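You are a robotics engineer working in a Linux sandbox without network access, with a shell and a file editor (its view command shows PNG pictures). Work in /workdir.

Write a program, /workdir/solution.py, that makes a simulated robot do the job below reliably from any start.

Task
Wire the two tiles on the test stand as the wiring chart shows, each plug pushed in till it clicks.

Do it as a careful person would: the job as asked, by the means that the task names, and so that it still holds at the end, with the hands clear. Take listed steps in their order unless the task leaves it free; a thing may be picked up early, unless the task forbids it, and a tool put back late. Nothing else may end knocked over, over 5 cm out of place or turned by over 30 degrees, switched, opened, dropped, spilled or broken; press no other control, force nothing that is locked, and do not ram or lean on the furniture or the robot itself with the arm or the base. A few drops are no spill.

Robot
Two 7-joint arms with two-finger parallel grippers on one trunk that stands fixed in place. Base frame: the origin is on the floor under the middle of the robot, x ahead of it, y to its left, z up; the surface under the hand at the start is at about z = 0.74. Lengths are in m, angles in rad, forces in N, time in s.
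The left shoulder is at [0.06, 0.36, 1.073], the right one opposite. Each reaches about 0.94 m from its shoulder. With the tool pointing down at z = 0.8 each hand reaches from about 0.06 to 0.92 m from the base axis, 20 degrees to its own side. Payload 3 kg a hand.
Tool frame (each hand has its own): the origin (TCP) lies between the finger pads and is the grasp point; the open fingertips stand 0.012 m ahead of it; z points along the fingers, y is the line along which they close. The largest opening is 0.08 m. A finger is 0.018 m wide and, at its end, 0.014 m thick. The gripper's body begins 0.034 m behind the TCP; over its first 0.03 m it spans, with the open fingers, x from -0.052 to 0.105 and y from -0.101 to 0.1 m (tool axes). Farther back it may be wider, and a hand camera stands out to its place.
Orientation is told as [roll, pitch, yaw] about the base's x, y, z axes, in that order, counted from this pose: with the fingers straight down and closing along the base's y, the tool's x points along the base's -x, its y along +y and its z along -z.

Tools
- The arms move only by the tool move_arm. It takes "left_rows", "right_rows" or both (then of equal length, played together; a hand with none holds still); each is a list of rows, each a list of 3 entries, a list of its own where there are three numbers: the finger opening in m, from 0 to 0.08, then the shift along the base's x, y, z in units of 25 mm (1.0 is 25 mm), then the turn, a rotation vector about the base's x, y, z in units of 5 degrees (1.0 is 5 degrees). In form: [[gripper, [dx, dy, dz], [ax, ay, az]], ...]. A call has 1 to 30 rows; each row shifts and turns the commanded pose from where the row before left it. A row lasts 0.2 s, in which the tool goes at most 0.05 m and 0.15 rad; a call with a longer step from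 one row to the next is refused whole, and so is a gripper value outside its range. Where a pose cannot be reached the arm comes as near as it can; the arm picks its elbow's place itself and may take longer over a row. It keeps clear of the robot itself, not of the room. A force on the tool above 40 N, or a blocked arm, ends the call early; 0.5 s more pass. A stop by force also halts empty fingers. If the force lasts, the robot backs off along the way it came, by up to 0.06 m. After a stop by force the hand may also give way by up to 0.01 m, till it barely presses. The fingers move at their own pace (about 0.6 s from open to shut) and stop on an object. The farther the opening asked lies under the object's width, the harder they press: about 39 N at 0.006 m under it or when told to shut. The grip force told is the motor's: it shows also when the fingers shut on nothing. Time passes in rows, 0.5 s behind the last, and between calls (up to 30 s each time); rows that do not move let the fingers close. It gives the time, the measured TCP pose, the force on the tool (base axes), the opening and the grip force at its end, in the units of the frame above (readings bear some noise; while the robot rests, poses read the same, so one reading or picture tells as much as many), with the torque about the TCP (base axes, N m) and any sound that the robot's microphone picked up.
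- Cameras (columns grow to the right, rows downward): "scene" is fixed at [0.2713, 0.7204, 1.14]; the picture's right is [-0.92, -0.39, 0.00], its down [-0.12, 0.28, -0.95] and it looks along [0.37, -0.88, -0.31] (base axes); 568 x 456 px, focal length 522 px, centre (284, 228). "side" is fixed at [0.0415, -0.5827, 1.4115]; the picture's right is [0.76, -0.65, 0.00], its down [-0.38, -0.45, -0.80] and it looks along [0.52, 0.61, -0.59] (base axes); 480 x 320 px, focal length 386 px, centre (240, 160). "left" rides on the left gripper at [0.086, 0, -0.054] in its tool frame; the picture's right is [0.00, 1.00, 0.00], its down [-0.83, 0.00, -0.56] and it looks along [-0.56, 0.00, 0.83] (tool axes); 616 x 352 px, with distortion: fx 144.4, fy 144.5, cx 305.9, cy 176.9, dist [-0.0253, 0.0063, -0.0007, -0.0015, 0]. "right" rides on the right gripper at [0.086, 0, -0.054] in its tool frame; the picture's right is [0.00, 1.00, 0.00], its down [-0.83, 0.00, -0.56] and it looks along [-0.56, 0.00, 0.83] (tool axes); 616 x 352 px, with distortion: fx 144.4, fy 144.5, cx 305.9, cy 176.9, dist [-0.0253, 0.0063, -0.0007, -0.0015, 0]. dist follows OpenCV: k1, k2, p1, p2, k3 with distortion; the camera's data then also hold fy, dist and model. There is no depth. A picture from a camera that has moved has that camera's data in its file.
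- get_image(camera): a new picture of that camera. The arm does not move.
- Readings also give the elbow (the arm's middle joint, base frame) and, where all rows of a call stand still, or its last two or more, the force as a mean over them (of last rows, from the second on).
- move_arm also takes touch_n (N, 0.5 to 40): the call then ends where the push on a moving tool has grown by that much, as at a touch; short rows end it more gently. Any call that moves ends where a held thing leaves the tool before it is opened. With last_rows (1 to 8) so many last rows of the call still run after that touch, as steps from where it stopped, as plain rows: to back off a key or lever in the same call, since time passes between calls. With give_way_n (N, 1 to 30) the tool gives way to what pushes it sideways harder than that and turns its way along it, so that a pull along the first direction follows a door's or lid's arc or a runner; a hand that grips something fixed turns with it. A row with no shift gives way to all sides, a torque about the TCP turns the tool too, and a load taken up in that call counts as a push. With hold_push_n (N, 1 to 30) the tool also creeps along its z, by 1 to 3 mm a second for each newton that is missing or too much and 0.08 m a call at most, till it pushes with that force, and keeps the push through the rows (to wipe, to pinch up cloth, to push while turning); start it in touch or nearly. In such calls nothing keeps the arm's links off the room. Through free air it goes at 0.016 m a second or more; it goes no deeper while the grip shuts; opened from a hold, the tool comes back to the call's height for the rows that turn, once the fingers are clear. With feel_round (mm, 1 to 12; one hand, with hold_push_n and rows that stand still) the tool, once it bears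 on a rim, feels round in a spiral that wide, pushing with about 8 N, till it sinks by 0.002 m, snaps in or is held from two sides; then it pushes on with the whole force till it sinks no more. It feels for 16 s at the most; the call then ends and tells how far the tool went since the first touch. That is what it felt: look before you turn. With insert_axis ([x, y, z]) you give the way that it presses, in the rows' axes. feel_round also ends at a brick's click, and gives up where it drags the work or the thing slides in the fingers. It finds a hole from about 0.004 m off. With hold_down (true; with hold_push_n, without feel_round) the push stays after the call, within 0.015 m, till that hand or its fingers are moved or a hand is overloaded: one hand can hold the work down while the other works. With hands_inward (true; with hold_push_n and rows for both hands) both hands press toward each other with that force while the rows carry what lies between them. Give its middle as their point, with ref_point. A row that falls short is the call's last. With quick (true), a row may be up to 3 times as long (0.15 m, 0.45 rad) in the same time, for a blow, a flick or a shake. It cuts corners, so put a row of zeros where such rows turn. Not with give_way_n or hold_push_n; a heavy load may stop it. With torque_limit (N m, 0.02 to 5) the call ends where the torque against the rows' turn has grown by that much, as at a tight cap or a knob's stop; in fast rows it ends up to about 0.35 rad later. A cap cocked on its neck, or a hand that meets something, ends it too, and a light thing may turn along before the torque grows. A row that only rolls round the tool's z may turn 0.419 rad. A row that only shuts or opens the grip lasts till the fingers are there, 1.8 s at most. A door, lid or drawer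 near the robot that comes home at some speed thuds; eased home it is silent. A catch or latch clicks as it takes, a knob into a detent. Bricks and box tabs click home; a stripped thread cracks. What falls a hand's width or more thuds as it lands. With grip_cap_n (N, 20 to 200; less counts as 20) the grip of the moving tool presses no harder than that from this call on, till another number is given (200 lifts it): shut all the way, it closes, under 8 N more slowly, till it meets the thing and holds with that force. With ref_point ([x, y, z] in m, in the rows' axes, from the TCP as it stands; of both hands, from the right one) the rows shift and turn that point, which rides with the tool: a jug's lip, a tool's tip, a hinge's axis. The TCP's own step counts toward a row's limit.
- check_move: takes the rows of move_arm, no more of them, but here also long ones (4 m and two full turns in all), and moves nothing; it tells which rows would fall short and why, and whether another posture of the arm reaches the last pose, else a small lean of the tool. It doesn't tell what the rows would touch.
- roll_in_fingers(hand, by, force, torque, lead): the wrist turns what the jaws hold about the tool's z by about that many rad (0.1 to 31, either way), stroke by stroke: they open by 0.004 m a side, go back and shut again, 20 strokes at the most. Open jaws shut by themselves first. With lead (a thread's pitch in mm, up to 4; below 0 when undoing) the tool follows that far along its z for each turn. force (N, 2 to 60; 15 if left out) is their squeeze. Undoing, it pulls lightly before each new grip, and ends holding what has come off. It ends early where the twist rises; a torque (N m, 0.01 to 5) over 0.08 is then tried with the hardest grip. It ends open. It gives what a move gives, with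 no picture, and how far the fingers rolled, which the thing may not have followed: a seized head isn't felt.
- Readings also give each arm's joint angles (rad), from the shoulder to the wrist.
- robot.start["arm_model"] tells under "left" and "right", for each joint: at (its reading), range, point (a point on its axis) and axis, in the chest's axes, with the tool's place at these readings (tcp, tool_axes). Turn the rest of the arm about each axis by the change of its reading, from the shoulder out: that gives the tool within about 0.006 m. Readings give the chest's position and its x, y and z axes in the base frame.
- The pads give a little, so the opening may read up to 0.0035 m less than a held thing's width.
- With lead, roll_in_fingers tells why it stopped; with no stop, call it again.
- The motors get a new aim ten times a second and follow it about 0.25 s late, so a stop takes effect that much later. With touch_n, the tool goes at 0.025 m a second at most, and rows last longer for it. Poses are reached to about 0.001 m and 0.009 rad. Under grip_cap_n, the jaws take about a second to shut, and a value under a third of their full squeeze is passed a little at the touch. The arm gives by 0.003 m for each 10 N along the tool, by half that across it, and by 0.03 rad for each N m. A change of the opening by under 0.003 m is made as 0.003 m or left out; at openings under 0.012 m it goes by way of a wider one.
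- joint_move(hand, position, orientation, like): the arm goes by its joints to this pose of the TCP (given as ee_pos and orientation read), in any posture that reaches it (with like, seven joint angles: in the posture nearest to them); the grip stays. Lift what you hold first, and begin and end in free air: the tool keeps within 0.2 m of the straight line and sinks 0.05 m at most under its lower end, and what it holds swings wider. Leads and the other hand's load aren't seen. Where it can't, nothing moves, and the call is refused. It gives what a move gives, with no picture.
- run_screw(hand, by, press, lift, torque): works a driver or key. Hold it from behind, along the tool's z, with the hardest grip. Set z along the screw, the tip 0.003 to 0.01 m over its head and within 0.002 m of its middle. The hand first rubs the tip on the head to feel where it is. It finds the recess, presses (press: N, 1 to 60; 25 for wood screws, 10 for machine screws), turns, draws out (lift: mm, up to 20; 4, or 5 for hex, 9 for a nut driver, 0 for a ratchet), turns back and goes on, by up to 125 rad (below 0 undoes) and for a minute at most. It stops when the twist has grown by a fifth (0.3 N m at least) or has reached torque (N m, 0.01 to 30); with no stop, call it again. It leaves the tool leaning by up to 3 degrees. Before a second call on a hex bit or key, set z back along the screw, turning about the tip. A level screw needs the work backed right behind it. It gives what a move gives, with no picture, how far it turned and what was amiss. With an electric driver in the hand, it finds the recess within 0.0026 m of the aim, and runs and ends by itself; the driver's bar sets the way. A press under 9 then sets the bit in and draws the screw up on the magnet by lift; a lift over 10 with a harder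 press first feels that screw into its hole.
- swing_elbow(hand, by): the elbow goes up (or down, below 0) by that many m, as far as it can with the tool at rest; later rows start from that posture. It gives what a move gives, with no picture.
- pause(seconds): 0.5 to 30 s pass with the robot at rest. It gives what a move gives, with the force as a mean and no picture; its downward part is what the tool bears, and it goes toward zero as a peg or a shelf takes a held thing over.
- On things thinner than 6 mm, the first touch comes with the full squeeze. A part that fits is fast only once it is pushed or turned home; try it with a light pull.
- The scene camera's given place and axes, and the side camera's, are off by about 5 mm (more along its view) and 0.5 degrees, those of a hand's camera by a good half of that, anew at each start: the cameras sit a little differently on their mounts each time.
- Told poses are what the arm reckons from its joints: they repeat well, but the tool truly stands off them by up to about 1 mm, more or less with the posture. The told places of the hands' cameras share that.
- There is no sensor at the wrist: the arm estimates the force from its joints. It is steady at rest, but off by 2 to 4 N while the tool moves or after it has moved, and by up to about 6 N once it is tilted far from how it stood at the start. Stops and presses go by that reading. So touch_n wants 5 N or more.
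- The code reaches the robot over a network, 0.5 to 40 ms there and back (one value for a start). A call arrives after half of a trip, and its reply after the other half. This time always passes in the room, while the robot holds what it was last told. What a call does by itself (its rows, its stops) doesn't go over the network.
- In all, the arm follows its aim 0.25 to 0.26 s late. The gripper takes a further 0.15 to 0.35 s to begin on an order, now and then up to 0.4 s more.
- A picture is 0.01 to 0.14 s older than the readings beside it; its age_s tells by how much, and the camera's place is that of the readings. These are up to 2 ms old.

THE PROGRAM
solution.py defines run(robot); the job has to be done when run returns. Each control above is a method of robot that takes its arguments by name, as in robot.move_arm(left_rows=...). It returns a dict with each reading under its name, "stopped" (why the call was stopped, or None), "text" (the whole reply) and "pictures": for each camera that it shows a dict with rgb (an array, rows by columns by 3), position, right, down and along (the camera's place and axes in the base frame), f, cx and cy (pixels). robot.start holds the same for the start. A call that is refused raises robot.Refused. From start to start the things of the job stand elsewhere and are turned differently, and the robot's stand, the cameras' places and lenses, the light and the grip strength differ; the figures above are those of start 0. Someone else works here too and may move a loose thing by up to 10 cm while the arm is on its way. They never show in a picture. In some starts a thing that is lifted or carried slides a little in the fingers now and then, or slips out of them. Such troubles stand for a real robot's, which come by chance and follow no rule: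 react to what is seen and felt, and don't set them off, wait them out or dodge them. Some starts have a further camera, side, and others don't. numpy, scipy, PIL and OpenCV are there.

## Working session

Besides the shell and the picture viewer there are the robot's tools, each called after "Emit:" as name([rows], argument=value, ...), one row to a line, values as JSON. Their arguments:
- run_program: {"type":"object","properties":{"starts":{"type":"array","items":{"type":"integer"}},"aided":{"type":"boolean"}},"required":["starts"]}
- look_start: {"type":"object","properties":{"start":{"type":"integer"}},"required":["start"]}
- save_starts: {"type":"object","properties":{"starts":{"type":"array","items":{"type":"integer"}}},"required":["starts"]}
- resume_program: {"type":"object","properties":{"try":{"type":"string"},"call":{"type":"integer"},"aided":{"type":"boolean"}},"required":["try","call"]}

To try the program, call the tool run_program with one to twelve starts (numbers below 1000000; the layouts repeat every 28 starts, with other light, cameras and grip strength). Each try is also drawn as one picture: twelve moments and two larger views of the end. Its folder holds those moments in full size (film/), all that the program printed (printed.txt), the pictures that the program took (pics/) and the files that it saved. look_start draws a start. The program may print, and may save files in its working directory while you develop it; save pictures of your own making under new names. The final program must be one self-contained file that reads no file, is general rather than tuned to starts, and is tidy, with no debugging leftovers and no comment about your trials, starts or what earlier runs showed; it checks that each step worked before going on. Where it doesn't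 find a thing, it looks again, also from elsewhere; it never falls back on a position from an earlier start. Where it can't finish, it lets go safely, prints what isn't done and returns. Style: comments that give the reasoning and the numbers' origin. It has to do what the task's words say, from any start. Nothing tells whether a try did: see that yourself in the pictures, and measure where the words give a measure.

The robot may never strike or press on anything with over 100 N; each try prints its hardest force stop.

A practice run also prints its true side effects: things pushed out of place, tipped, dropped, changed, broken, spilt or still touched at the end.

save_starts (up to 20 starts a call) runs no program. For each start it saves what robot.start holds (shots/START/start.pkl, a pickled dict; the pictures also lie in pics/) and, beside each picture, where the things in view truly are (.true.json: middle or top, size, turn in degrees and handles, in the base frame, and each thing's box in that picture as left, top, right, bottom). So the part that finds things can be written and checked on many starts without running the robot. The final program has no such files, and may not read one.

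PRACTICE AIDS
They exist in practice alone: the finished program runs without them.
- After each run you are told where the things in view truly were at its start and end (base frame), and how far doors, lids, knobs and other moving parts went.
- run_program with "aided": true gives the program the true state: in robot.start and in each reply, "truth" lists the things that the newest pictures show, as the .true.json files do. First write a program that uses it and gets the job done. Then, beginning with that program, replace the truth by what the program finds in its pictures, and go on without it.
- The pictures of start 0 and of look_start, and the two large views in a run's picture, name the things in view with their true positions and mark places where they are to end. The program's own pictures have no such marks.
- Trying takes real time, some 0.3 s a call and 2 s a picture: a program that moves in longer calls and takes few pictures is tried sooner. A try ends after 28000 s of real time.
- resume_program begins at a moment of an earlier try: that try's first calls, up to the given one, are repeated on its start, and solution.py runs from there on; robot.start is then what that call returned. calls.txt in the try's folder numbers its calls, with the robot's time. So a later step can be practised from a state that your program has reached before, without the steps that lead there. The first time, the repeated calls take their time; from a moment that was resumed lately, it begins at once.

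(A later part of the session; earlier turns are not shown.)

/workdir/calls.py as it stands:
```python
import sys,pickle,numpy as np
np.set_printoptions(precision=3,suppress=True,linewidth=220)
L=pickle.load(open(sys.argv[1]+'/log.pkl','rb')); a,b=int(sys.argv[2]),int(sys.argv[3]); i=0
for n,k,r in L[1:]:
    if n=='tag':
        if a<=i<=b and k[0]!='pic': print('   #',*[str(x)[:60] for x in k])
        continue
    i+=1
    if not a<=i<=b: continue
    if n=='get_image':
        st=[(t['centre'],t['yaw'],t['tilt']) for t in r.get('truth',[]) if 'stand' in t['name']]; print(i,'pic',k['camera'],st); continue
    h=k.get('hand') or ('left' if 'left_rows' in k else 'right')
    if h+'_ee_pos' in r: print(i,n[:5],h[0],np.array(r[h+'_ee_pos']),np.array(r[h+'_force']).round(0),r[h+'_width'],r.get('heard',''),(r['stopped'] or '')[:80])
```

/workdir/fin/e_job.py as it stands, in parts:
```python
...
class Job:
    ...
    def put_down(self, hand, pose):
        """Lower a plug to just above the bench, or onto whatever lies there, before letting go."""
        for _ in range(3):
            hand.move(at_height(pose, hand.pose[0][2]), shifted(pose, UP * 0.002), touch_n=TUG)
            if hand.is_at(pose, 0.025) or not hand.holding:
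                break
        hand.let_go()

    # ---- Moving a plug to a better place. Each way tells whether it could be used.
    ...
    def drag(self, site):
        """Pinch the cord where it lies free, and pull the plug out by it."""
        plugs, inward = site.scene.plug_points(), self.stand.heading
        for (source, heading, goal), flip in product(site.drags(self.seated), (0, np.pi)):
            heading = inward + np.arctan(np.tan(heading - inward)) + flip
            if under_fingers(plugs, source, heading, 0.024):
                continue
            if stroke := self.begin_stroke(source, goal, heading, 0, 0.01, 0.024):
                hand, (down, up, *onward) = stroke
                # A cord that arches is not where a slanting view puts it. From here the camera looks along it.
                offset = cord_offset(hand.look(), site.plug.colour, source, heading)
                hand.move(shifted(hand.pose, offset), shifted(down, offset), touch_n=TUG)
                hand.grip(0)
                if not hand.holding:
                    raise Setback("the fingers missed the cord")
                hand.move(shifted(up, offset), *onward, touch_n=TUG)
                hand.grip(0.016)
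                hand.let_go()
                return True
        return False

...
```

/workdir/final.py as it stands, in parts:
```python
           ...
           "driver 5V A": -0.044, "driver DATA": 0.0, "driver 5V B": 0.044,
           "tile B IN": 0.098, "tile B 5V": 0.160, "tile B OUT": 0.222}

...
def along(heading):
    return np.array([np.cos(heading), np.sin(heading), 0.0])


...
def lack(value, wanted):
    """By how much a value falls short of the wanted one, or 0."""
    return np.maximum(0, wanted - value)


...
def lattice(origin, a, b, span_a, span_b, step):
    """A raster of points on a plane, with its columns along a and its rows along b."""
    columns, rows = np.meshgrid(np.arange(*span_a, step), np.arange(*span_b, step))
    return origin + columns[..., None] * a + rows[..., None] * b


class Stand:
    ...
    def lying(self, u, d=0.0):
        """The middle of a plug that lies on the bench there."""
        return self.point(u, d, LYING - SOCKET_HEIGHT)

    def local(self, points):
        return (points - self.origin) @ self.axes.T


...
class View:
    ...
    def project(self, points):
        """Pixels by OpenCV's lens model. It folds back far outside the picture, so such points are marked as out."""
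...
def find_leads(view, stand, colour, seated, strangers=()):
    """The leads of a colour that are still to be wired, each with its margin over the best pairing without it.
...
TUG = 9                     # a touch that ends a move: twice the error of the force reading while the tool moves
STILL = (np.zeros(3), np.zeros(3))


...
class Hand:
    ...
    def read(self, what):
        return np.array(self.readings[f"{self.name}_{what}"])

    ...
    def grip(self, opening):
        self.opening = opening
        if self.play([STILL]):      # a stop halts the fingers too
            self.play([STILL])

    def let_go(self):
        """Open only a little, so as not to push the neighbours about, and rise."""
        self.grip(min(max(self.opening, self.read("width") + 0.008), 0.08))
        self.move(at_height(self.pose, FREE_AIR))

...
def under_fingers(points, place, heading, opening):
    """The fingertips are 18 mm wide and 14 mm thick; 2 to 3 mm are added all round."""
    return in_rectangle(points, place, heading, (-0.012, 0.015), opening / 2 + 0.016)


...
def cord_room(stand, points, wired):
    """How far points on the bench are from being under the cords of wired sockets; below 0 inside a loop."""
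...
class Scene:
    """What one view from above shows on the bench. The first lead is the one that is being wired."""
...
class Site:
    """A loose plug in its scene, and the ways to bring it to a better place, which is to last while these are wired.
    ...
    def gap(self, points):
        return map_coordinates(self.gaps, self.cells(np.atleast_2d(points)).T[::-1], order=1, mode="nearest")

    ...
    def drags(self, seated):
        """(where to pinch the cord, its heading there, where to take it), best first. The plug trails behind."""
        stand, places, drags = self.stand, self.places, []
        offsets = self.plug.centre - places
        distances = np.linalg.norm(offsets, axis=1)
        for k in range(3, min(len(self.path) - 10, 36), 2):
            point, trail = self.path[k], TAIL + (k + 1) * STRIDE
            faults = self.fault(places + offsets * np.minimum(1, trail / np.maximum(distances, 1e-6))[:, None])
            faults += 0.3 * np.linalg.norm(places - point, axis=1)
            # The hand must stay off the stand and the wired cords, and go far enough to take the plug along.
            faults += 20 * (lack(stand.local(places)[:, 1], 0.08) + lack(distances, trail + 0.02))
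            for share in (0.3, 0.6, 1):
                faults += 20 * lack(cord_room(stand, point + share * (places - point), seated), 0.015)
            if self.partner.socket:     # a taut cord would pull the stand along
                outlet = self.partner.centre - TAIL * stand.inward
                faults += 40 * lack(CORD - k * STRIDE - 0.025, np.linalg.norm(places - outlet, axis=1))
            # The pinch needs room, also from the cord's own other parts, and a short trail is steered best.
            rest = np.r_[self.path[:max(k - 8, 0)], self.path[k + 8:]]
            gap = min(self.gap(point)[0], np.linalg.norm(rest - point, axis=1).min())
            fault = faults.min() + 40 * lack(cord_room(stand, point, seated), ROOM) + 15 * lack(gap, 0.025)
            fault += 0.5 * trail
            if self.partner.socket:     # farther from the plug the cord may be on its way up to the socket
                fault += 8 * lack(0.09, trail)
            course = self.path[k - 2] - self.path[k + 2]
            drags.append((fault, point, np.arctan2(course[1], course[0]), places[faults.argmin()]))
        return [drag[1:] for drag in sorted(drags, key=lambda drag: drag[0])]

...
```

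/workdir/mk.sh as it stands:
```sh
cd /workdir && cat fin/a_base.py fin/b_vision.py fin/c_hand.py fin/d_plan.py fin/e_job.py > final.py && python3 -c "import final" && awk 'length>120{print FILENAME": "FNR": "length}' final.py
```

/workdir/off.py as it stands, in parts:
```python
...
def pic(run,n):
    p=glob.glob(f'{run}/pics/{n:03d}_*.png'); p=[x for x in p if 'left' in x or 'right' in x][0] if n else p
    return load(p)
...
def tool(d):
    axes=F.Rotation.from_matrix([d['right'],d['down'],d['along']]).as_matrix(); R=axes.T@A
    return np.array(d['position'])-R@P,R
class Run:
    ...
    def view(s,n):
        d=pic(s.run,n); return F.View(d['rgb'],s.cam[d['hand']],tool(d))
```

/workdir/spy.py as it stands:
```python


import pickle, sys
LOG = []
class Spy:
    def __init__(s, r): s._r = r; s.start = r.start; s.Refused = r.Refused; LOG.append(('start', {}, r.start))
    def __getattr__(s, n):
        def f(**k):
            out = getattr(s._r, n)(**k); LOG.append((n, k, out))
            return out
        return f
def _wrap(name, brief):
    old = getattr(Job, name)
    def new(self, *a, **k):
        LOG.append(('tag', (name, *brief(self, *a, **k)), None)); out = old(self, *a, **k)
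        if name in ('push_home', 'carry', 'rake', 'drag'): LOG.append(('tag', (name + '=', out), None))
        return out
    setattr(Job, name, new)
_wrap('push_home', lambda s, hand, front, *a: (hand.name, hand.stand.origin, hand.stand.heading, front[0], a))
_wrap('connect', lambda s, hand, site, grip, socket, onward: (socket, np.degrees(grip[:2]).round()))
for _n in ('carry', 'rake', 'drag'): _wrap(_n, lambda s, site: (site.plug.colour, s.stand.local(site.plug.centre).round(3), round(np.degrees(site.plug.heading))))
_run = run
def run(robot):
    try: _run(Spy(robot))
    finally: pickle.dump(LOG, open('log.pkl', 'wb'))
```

View /workdir/v/m1.png

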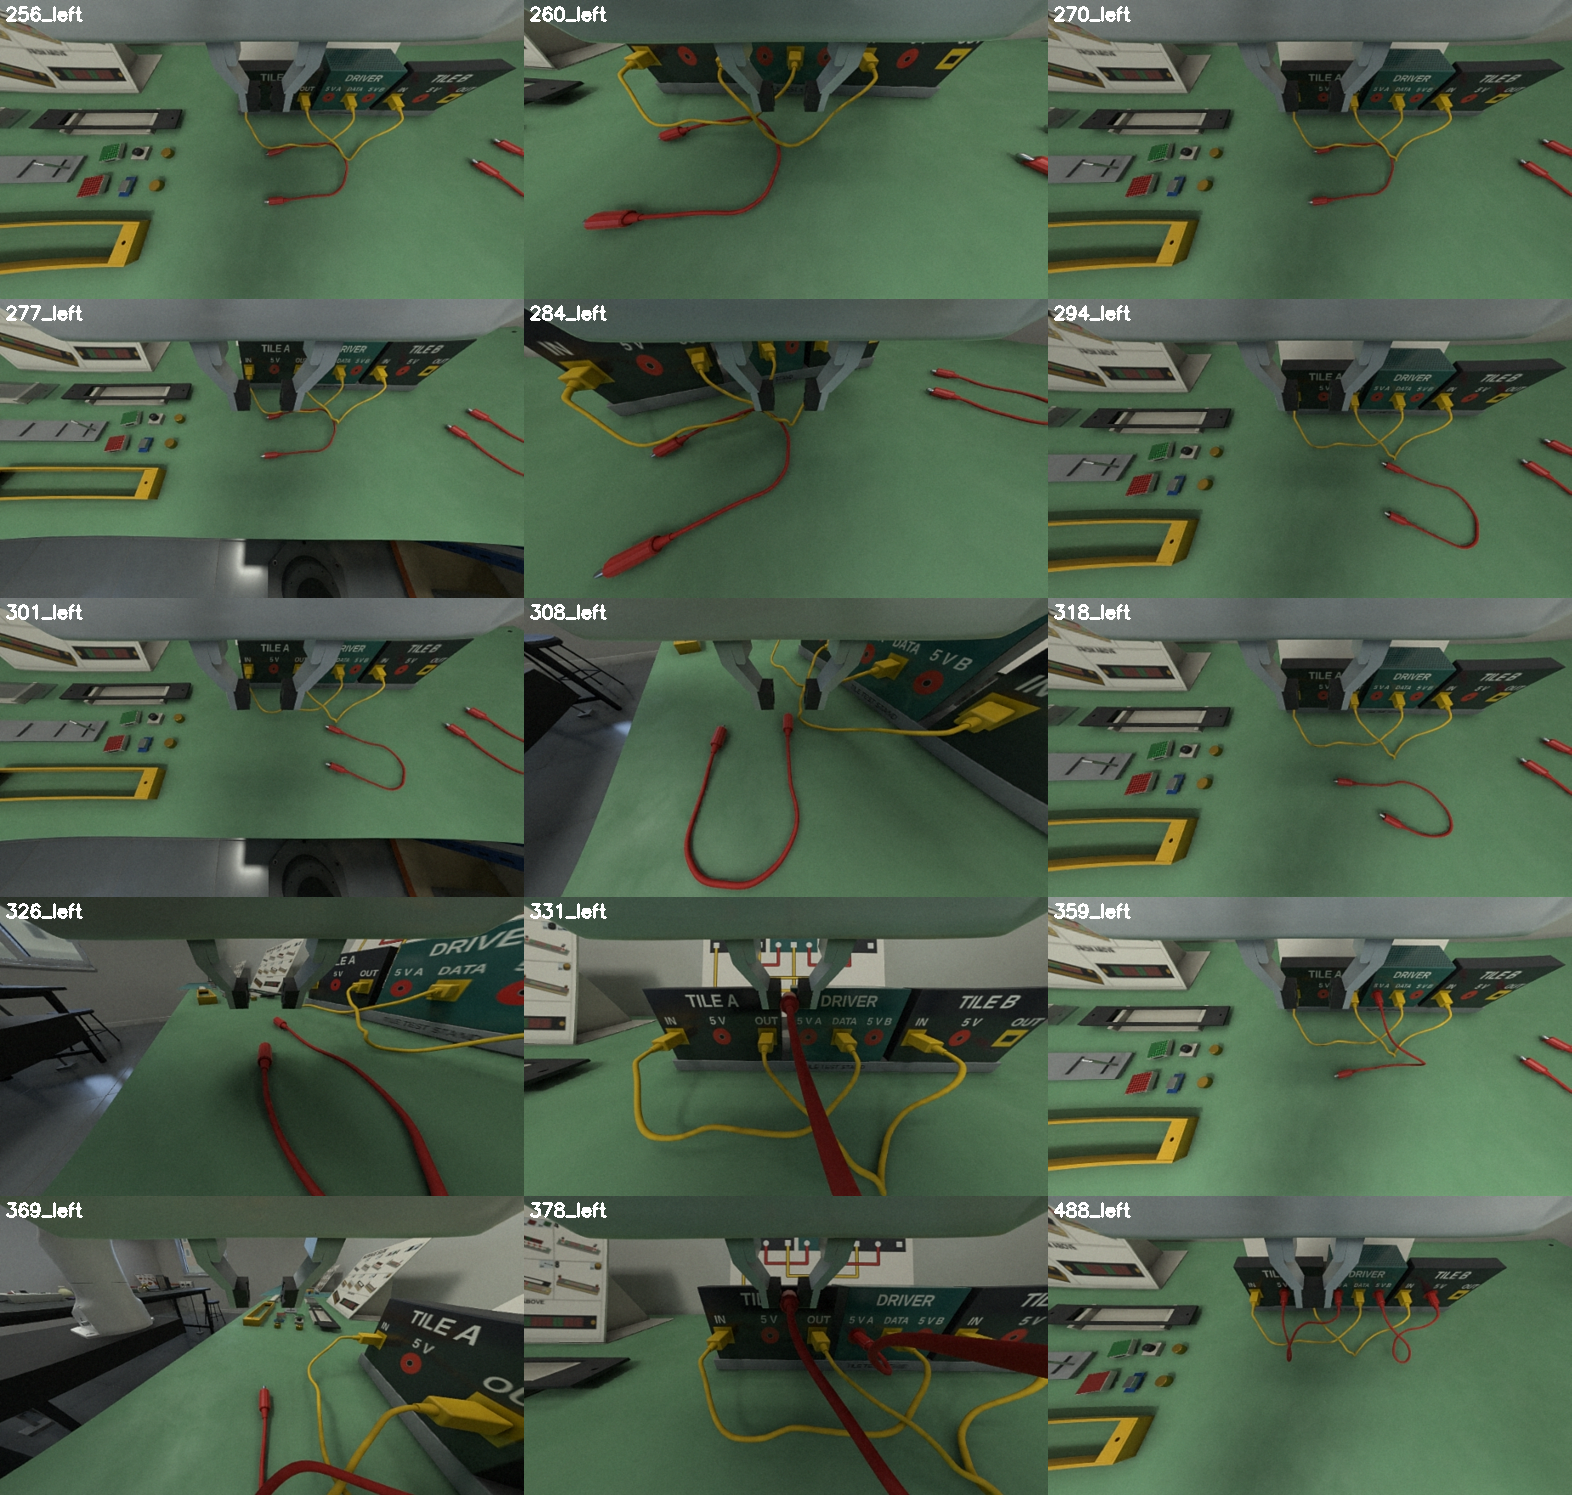

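View /workdir/v/m.png

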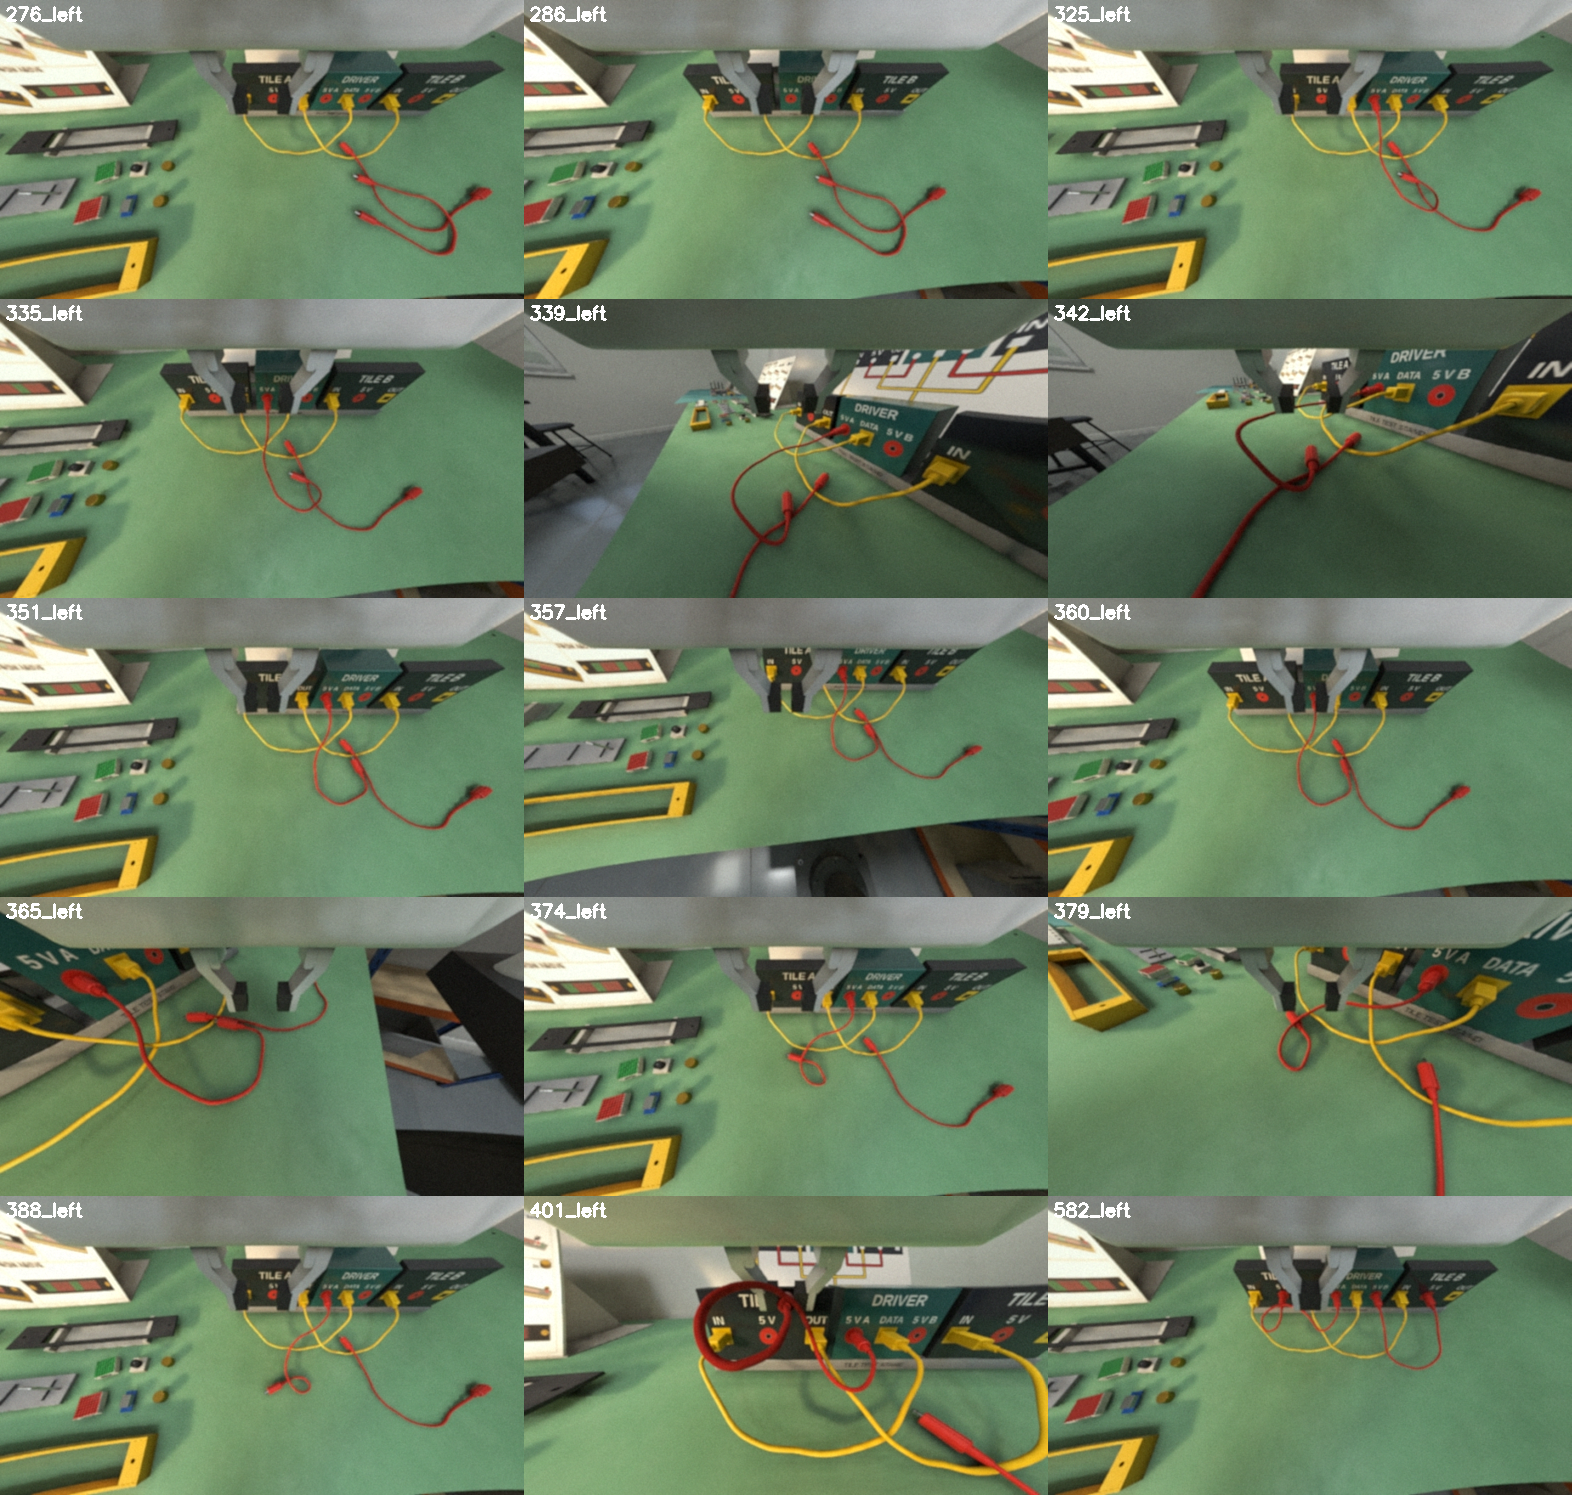

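```bash
cd /workdir && cat final.py spy.py > solution.py
```

```text
(no output)
```

Emit:
run_program(starts=[83,58], aided=true)

```text
start 83: the program ran to its end; ended at 630 s after 412 calls; force stops 0; side effects: none; picture: runs/027_start83/film.png
truly, at the start (base frame, m): power lead middle [0.458, 0.155, 0.743]; power plug middle [0.547, 0.213, 0.747], turned -83.0 degrees; power plug middle [0.558, 0.118, 0.747], turned -83.0 degrees; data lead middle [0.548, 0.092, 0.743]; data plug middle [0.636, 0.118, 0.747], turned -93.0 degrees; data plug middle [0.631, 0.022, 0.747], turned -93.0 degrees; data lead middle [0.562, -0.082, 0.743]; data plug middle [0.662, -0.043, 0.747], turned -95.0 degrees; data plug middle [0.654, -0.139, 0.747], turned -95.0 degrees; power lead middle [0.554, -0.304, 0.743]; power plug middle [0.609, -0.213, 0.747], turned -58.0 degrees; power plug middle [0.66, -0.295, 0.747], turned -58.0 degrees; thumb nut middle [0.57, 0.468, 0.747], turned -90.0 degrees; thumb nut middle [0.64, 0.468, 0.747], turned -90.0 degrees; controller card middle [0.568, 0.53, 0.747], turned -90.0 degrees; buzzer middle [0.64, 0.53, 0.753], turned -90.0 degrees
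truly, at the end (base frame, m): power lead middle [0.658, 0.191, 0.795]; power plug middle [0.735, 0.114, 0.802], turned -92.0 degrees; power plug middle [0.735, 0.229, 0.802], turned -87.0 degrees; data lead middle [0.665, 0.183, 0.78]; data plug middle [0.737, 0.29, 0.802], turned -88.0 degrees; data plug middle [0.737, 0.07, 0.802], turned -92.0 degrees; data lead middle [0.665, 0.07, 0.774]; data plug middle [0.737, -0.029, 0.802], turned -91.0 degrees; data plug middle [0.737, 0.166, 0.802], turned -88.0 degrees; power lead middle [0.661, -0.018, 0.785]; power plug middle [0.736, -0.091, 0.802], turned -91.0 degrees; power plug middle [0.736, 0.025, 0.802], turned -89.0 degrees; thumb nut middle [0.57, 0.468, 0.747], turned -90.0 degrees; controller card middle [0.568, 0.53, 0.747], turned -90.0 degrees; thumb nut middle [0.64, 0.468, 0.747], turned -90.0 degrees; buzzer middle [0.64, 0.53, 0.753], turned -90.0 degrees
tile A 5V - driver 5V A: the fingers missed the cord
All four leads clicked home.

start 58: the program ran to its end; ended at 603 s after 394 calls; force stops 0; side effects: none; picture: runs/027_start58/film.png
truly, at the start (base frame, m): power lead middle [0.432, 0.231, 0.743]; power plug middle [0.49, 0.32, 0.747], turned -60.0 degrees; power plug middle [0.538, 0.237, 0.747], turned -60.0 degrees; data lead middle [0.474, 0.104, 0.743]; data plug middle [0.571, 0.15, 0.747], turned -91.0 degrees; data plug middle [0.57, 0.054, 0.747], turned -91.0 degrees; data lead middle [0.4, 0.02, 0.744]; data plug middle [0.496, 0.07, 0.747], turned -89.0 degrees; data plug middle [0.497, -0.026, 0.747], turned -89.0 degrees; power lead middle [0.592, -0.31, 0.743]; power plug middle [0.68, -0.252, 0.747], turned -83.0 degrees; power plug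 middle [0.691, -0.347, 0.747], turned -83.0 degrees; tile test stand middle [0.68, 0.042, 0.801], turned -85.0 degrees; thumb nut middle [0.47, 0.468, 0.747], turned -90.0 degrees; thumb nut middle [0.54, 0.468, 0.747], turned -90.0 degrees
truly, at the end (base frame, m): power lead middle [0.535, 0.13, 0.789]; power plug middle [0.619, 0.081, 0.802], turned -87.0 degrees; power plug middle [0.608, 0.195, 0.802], turned -82.0 degrees; data lead middle [0.539, 0.141, 0.779]; data plug middle [0.605, 0.257, 0.802], turned -83.0 degrees; data plug middle [0.625, 0.038, 0.802], turned -87.0 degrees; data lead middle [0.54, 0.029, 0.787]; data plug middle [0.616, 0.134, 0.802], turned -84.0 degrees; data plug middle [0.634, -0.06, 0.802], turned -85.0 degrees; power lead middle [0.554, -0.062, 0.785]; power plug middle [0.637, -0.122, 0.802], turned -86.0 degrees; power plug middle [0.626, -0.007, 0.803], turned -85.0 degrees; thumb nut middle [0.47, 0.468, 0.747], turned -90.0 degrees; thumb nut middle [0.54, 0.468, 0.747], turned -90.0 degrees; controller card middle [0.468, 0.53, 0.747], turned -90.0 degrees; buzzer middle [0.54, 0.53, 0.753], turned -90.0 degrees
All four leads clicked home.
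```

```bash
cd /workdir && cp final.py solution.py && for s in 83 58; do python calls.py runs/027_start$s 0 999 > /tmp/c$s.txt; grep -n -E "# (drag|carry|rake)" /tmp/c$s.txt; done
```

```text
227:   # carry red [-0.158  0.106 -0.055] 102
228:   # carry= False
229:   # rake red [-0.158  0.106 -0.055] 102
230:   # rake= False
231:   # drag red [-0.158  0.106 -0.055] 102
243:   # carry red [-0.162  0.105 -0.055] 106
244:   # carry= False
245:   # rake red [-0.162  0.105 -0.055] 106
246:   # rake= False
247:   # drag red [-0.162  0.105 -0.055] 106
258:   # drag= True
262:   # carry red [-0.014  0.141 -0.055] 54
263:   # carry= False
264:   # rake red [-0.014  0.141 -0.055] 54
265:   # rake= False
266:   # drag red [-0.014  0.141 -0.055] 54
277:   # drag= True
50:   # carry red [-0.207  0.081 -0.055] 31
64:   # carry= True
154:   # carry yellow [-0.104  0.08  -0.055] 2
155:   # carry= False
156:   # rake yellow [-0.104  0.08  -0.055] 2
157:   # rake= False
158:   # drag yellow [-0.104  0.08  -0.055] 2
169:   # drag= True
```

```bash
cd /workdir && sed -n 226,280p /tmp/c83.txt; echo; sed -n 156,170p /tmp/c58.txt; ls runs/027_start83/pics | grep png | tail -32 | tr '\n' ' '
```

```text
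214 pic left [([0.792, 0.069, 0.801], -90.0, 0)]
   # carry red [-0.158  0.106 -0.055] 102
   # carry= False
   # rake red [-0.158  0.106 -0.055] 102
   # rake= False
   # drag red [-0.158  0.106 -0.055] 102
215 joint l [0.615 0.067 0.93 ] [-0.  2.  0.] 0.0261  
216 move_ l [0.616 0.067 0.82 ] [-0.  0.  1.] 0.0231  
217 move_ l [0.616 0.067 0.82 ] [-0.  0.  1.] 0.0231  
218 pic left [([0.792, 0.069, 0.801], -90.0, 0)]
219 move_ l [0.621 0.081 0.758] [-0.  2.  9.] 0.0234  
220 move_ l [0.623 0.085 0.758] [3. 8. 9.] 0.0  
221 move_ l [0.623 0.085 0.76 ] [-1.  1.  0.] 0.0081  
222 move_ l [0.62  0.081 0.923] [-1.  0. -0.] 0.0081  
223 joint l [0.615 0.254 0.933] [-0.  1. -0.] 0.0081  
224 move_ l [0.615 0.253 0.933] [-0.  1. -0.] 0.0081  
225 pic left [([0.792, 0.069, 0.801], -90.0, 0)]
   # carry red [-0.162  0.105 -0.055] 106
   # carry= False
   # rake red [-0.162  0.105 -0.055] 106
   # rake= False
   # drag red [-0.162  0.105 -0.055] 106
226 joint l [0.607 0.078 0.93 ] [0. 2. 1.] 0.0081  
227 move_ l [0.607 0.078 0.82 ] [1. 1. 2.] 0.024  
228 move_ l [0.607 0.078 0.82 ] [1. 1. 2.] 0.024  
229 pic left [([0.792, 0.069, 0.801], -90.0, 0)]
230 move_ l [0.609 0.082 0.754] [-1.  2.  1.] 0.024  
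231 move_ l [0.608 0.082 0.754] [-0.  1.  0.] 0.0024  
232 move_ l [ 0.49  -0.021  0.757] [1. 0. 1.] 0.0024  
233 move_ l [ 0.49  -0.021  0.757] [1. 0. 1.] 0.0156  
234 move_ l [ 0.49  -0.021  0.757] [0. 0. 1.] 0.0234  
235 move_ l [ 0.491 -0.02   0.929] [0. 0. 0.] 0.0234  
   # drag= True
236 joint l [0.614 0.254 0.933] [ 0. -0.  0.] 0.0234  
237 move_ l [0.614 0.254 0.933] [ 1. -0. -0.] 0.0234  
238 pic left [([0.792, 0.069, 0.801], -90.0, 0)]
   # carry red [-0.014  0.141 -0.055] 54
   # carry= False
   # rake red [-0.014  0.141 -0.055] 54
   # rake= False
   # drag red [-0.014  0.141 -0.055] 54
239 joint l [0.586 0.047 0.93 ] [-1.  2.  0.] 0.0234  
240 move_ l [0.586 0.048 0.82 ] [0. 0. 2.] 0.0234  
241 move_ l [0.587 0.048 0.82 ] [0. 0. 2.] 0.0234  
242 pic left [([0.792, 0.069, 0.801], -90.0, 0)]
243 move_ l [0.586 0.047 0.754] [-1.  0.  2.] 0.0234  
244 move_ l [0.586 0.047 0.754] [-1.  0.  1.] 0.0021  
245 move_ l [0.57  0.159 0.757] [-0.  1.  1.] 0.0021  
246 move_ l [0.57  0.159 0.757] [-0.  0.  1.] 0.0162  
247 move_ l [0.57  0.16  0.756] [-0.  0.  1.] 0.0243  
248 move_ l [0.569 0.16  0.93 ] [ 0.  0. -1.] 0.0243  
   # drag= True
249 joint l [0.615 0.253 0.934] [-1.  0.  0.] 0.0243  
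250 move_ l [0.615 0.253 0.934] [-1.  0.  0.] 0.0243  
251 pic left [([0.792, 0.069, 0.801], -90.0, 0)]

   # rake yellow [-0.104  0.08  -0.055] 2
   # rake= False
   # drag yellow [-0.104  0.08  -0.055] 2
146 joint l [0.485 0.135 0.93 ] [ 1.  1. -1.] 0.0262  
147 move_ l [0.486 0.135 0.82 ] [-0.  1. -2.] 0.0232  
148 move_ l [0.487 0.135 0.82 ] [-0.  1. -2.] 0.0232  
149 pic left [([0.68, 0.042, 0.801], -85.0, 0)]
150 move_ l [0.486 0.132 0.753] [-2.  1. -1.] 0.0232  
151 move_ l [0.486 0.132 0.753] [-2.  1. -1.] 0.0024  
152 move_ l [0.409 0.118 0.756] [ 0.  0. -1.] 0.0024  
153 move_ l [0.409 0.118 0.756] [ 0.  0. -1.] 0.0164  
154 move_ l [0.409 0.118 0.756] [ 0.  0. -1.] 0.0244  
155 move_ l [0.408 0.118 0.929] [-0.  1. -2.] 0.0244  
   # drag= True
156 joint l [0.503 0.026 0.932] [-1.  3. -2.] 0.0244  
158_right.png 163_right.png 166_right.png 172_right.png 204_left.png 208_left.png 211_left.png 218_left.png 247_left.png 251_left.png 259_left.png 263_left.png 273_left.png 278_left.png 288_left.png 292_left.png 295_left.png 301_left.png 328_left.png 332_left.png 335_left.png 341_left.png 370_right.png 374_right.png 378_right.png 383_right.png 411_right.png 416_right.png 419_right.png 424_right.png 452_left.png 457_right.png 
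```

```bash
cd /workdir && cat off.py; cat d4.py | head -40; ls runs/026_start74/pics | grep png | tr '\n' ' '
```

```text
import json,glob,cv2,numpy as np,final as F
np.set_printoptions(precision=3,suppress=True,linewidth=200)
def pic(run,n):
    p=glob.glob(f'{run}/pics/{n:03d}_*.png'); p=[x for x in p if 'left' in x or 'right' in x][0] if n else p
    return load(p)
def load(p):
    d=json.load(open(p[:-3]+'json')); d['rgb']=cv2.imread(p)[...,::-1].copy(); d['hand']=p[:-4].split('_')[-1]; return d
A=np.array([[0,1,0],[-0.83,0,-0.56],[-0.56,0,0.83]]); A=F.Rotation.from_matrix(A).as_matrix(); P=np.array([0.086,0,-0.054])
def tool(d):
    axes=F.Rotation.from_matrix([d['right'],d['down'],d['along']]).as_matrix(); R=axes.T@A
    return np.array(d['position'])-R@P,R
class Run:
    def __init__(s,run):
        s.run=run; s.cam={}; s.stand={}
        for h in('left','right'):
            d=load(f'{run}/pics/000_{h}.png'); s.cam[h]=F.Camera(d,tool(d))
        s.ns=sorted({int(p.split('/')[-1].split('_')[0]) for p in glob.glob(run+'/pics/*.png')}-{0})
        _,st=F.search_stand(s.view(s.ns[0]))
        for h in('left','right'):
            V=[s.view(n) for n in s.ns[1:13] if pic(run,n)['hand']==h]; t=st
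            for k in range(3):
                t,m=F.fit_stand(t,[x for v in (V if k else V[:2]) for x in F.sight_sockets(v,t,F.SOCKETS)],0.02,s.cam[h] if k else None)
            s.stand[h]=t
    def view(s,n):
        d=pic(s.run,n); return F.View(d['rgb'],s.cam[d['hand']],tool(d))
from off import *
import sys
runs=[r for p in sys.argv[1:] for r in sorted(glob.glob(p))]; T=[]
for run in runs:
    R=Run(run); st=R.stand['left']; ov=[]
    for n in R.ns:
        d=pic(run,n); p,A_=tool(d); l=st.local(p)
        if abs(l[2]-0.13)<0.006 and 0.115<l[1]<0.145 and A_[0,2]<-0.1: ov.append((n,l[0]))
    first=ov[0][0]; red=[n for n,u in ov if abs(u+0.184)<0.01]
    red=red[0] if red else ov[-1][0]
    for n in (first,red):
        v=R.view(n); pts=F.lattice(st.lying(0)-F.UP*0.005,st.right,-st.inward,(-0.36,0.36),(-0.02,0.34),0.0018)
        px=v.project(pts).astype(np.float32); im=cv2.remap(v.rgb.clip(0,255).astype(np.uint8)[...,::-1],px[...,0],px[...,1],cv2.INTER_CUBIC)
        im=im[:200,:400].copy(); cv2.putText(im,f'{run[14:]}:{n}',(3,190),0,0.5,(255,255,255),1); T.append(im)
while len(T)%4: T.append(T[0]*0)
cv2.imwrite('v/m.png',np.vstack([np.hstack(T[i:i+4]) for i in range(0,len(T),4)]))
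000_left.png 000_right.png 000_scene.png 000_side.png 004_left.png 009_left.png 012_left.png 016_left.png 019_left.png 022_left.png 026_left.png 033_right.png 036_right.png 040_right.png 043_right.png 046_right.png 050_right.png 056_left.png 061_left.png 065_left.png 071_left.png 105_left.png 110_left.png 114_left.png 120_left.png 151_left.png 156_right.png 161_left.png 164_left.png 169_right.png 173_left.png 179_right.png 182_right.png 188_right.png 219_left.png 223_left.png 227_left.png 233_left.png 261_left.png 266_left.png 276_left.png 279_left.png 282_left.png 286_left.png 290_left.png 293_left.png 299_left.png 325_left.png 328_left.png 331_left.png 335_left.png 339_left.png 342_left.png 351_left.png 354_left.png 357_left.png 360_left.png 365_left.png 374_left.png 379_left.png 388_left.png 393_left.png 396_left.png 401_left.png 421_left.png 442_left.png 469_right.png 473_right.png 483_right.png 487_right.png 490_right.png 495_right.png 516_right.png 543_right.png 547_right.png 550_right.png 555_right.png 582_left.png 586_right.png 
```

```bash
cd /workdir && cp final.py /tmp/final_old.py && python - <<'EOF'
import re
p='fin/d_plan.py'; s=open(p).read()
old='''            # The hand must stay off the stand and the wired cords, and go far enough to take the plug along.
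            faults += 20 * (lack(stand.local(places)[:, 1], 0.08) + lack(distances, trail + 0.02))
            for share in (0.3, 0.6, 1):
                faults += 20 * lack(cord_room(stand, point + share * (places - point), seated), 0.015)
'''
new='''            # The hand must stay off the stand and the wired cords, and go far enough to take the plug along.
            # It should not lay the cord on another lead either, which would then be hard to tell from it.
            faults += 20 * (lack(stand.local(places)[:, 1], 0.08) + lack(distances, trail + 0.02))
            for share in (0.3, 0.6, 1):
                passed = point + share * (places - point)
                faults += 20 * lack(cord_room(stand, passed, seated), 0.015) + 5 * share * lack(self.gap(passed), 0.05)
'''
assert old in s; open(p,'w').write(s.replace(old,new))
p='fin/c_hand.py'; s=open(p).read()
old='''        """Open only a little, so as not to push the neighbours about, and rise."""
        self.grip(min(max(self.opening, self.read("width") + 0.008), 0.08))
'''
new='''        """Open only a little, so as not to push the neighbours about, but enough to free a cord, and rise."""
        self.grip(min(max(self.opening, self.read("width") + 0.008, CORD_GAP), 0.08))
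'''
assert old in s; s=s.replace(old,new)
old='''STILL = (np.zeros(3), np.zeros(3))
'''
new='''CORD_GAP = 0.024            # the opening through which a cord slips even at 45 degrees to the 18 mm wide pads
STILL = (np.zeros(3), np.zeros(3))
'''
assert old in s; s=s.replace(old,new); open(p,'w').write(s)
p='fin/e_job.py'; s=open(p).read()
s=s.replace('under_fingers(plugs, source, heading, 0.024)','under_fingers(plugs, source, heading, CORD_GAP)').replace('heading, 0, 0.01, 0.024)','heading, 0, 0.01, CORD_GAP)')
old='''                hand.grip(0.016)
                hand.let_go()
'''
assert old in s; s=s.replace(old,'                hand.let_go()\n'); open(p,'w').write(s)
EOF
sh mk.sh; diff /tmp/final_old.py final.py
cat > d5.py <<'EOF'
from off import *
import sys,importlib.util
sp=importlib.util.spec_from_file_location('O','/tmp/final_old.py'); O=importlib.util.module_from_spec(sp); sp.loader.exec_module(O)
runs=[r for p in sys.argv[1:] for r in sorted(glob.glob(p))]; T=[]
seated={s for c,l in F.CHART if c=='yellow' for s in l}
for run in runs:
    R=Run(run); st=R.stand['left']; ov=[]
    for n in R.ns:
        d=pic(run,n); p,A_=tool(d); l=st.local(p)
        if abs(l[2]-0.13)<0.006 and 0.115<l[1]<0.145 and A_[0,2]<-0.1: ov.append((n,l[0]))
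    for uu,sock,se in ((-0.184,'tile A 5V',seated),(0.184,'tile B 5V',seated|{'tile A 5V','driver 5V A'})):
        red=[n for n,u in ov if abs(u-uu)<0.01]
        if not red: continue
        v=R.view(red[0]); leads=F.find_leads(v,st,'red',se)
        if not leads: continue
        lead=max(leads,key=lambda l:np.sign(uu)*np.mean([st.local(p.centre)[0] for p in l.ends]))
        sc=F.Scene(v,st,[lead]+[l for l in leads if l is not lead])
        for plug in lead.ends:
            if plug.socket or F.cord_room(st,plug.centre,se)>=F.ROOM: continue
            S=0.0018; pts=F.lattice(st.lying(0)-F.UP*0.005,st.right,-st.inward,(-0.45,0.45),(-0.02,0.34),S)
            px=v.project(pts).astype(np.float32); im=cv2.remap(v.rgb.clip(0,255).astype(np.uint8)[...,::-1],px[...,0],px[...,1],cv2.INTER_CUBIC)[:200,:500].copy()
            c=lambda p:tuple(((st.local(p)[:2]-(-0.45,-0.02))/S).round().astype(int).tolist())
            for M,col in ((O,(255,255,255)),(F,(255,0,0))):
                a,h,b=M.Site(sc,lead,plug,se,sock).drags(se)[0]
                cv2.arrowedLine(im,c(a),c(b),col,2 if M is O else 1,tipLength=0.08)
            cv2.circle(im,c(plug.centre),10,(0,0,0),1)
            cv2.putText(im,f'{run[5:]}:{red[0]}',(3,190),0,0.5,(255,255,255),1); T.append(im)
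while len(T)%3: T.append(T[0]*0)
cv2.imwrite('v/m.png',np.vstack([np.hstack(T[i:i+3]) for i in range(0,len(T),3)]))
EOF
OMP_NUM_THREADS=1 timeout 560 python d5.py 'runs/026_start7[48]' 'runs/026_start8*' 'runs/026_start59' 'runs/023_start46' 'runs/023_start5*' 'runs/02[012]_start31'
```

```text
598a599
> CORD_GAP = 0.024            # the opening through which a cord slips even at 45 degrees to the 18 mm wide pads
746,747c747,748
<         """Open only a little, so as not to push the neighbours about, and rise."""
<         self.grip(min(max(self.opening, self.read("width") + 0.008), 0.08))
---
>         """Open only a little, so as not to push the neighbours about, but enough to free a cord, and rise."""
>         self.grip(min(max(self.opening, self.read("width") + 0.008, CORD_GAP), 0.08))
917a919
>             # It should not lay the cord on another lead either, which would then be hard to tell from it.
920c922,923
<                 faults += 20 * lack(cord_room(stand, point + share * (places - point), seated), 0.015)
---
>                 passed = point + share * (places - point)
>                 faults += 20 * lack(cord_room(stand, passed, seated), 0.015) + 5 * share * lack(self.gap(passed), 0.05)
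1294c1297
<             if under_fingers(plugs, source, heading, 0.024):
---
>             if under_fingers(plugs, source, heading, CORD_GAP):
1296c1299
<             if stroke := self.begin_stroke(source, goal, heading, 0, 0.01, 0.024):
---
>             if stroke := self.begin_stroke(source, goal, heading, 0, 0.01, CORD_GAP):
1305d1307
<                 hand.grip(0.016)
```

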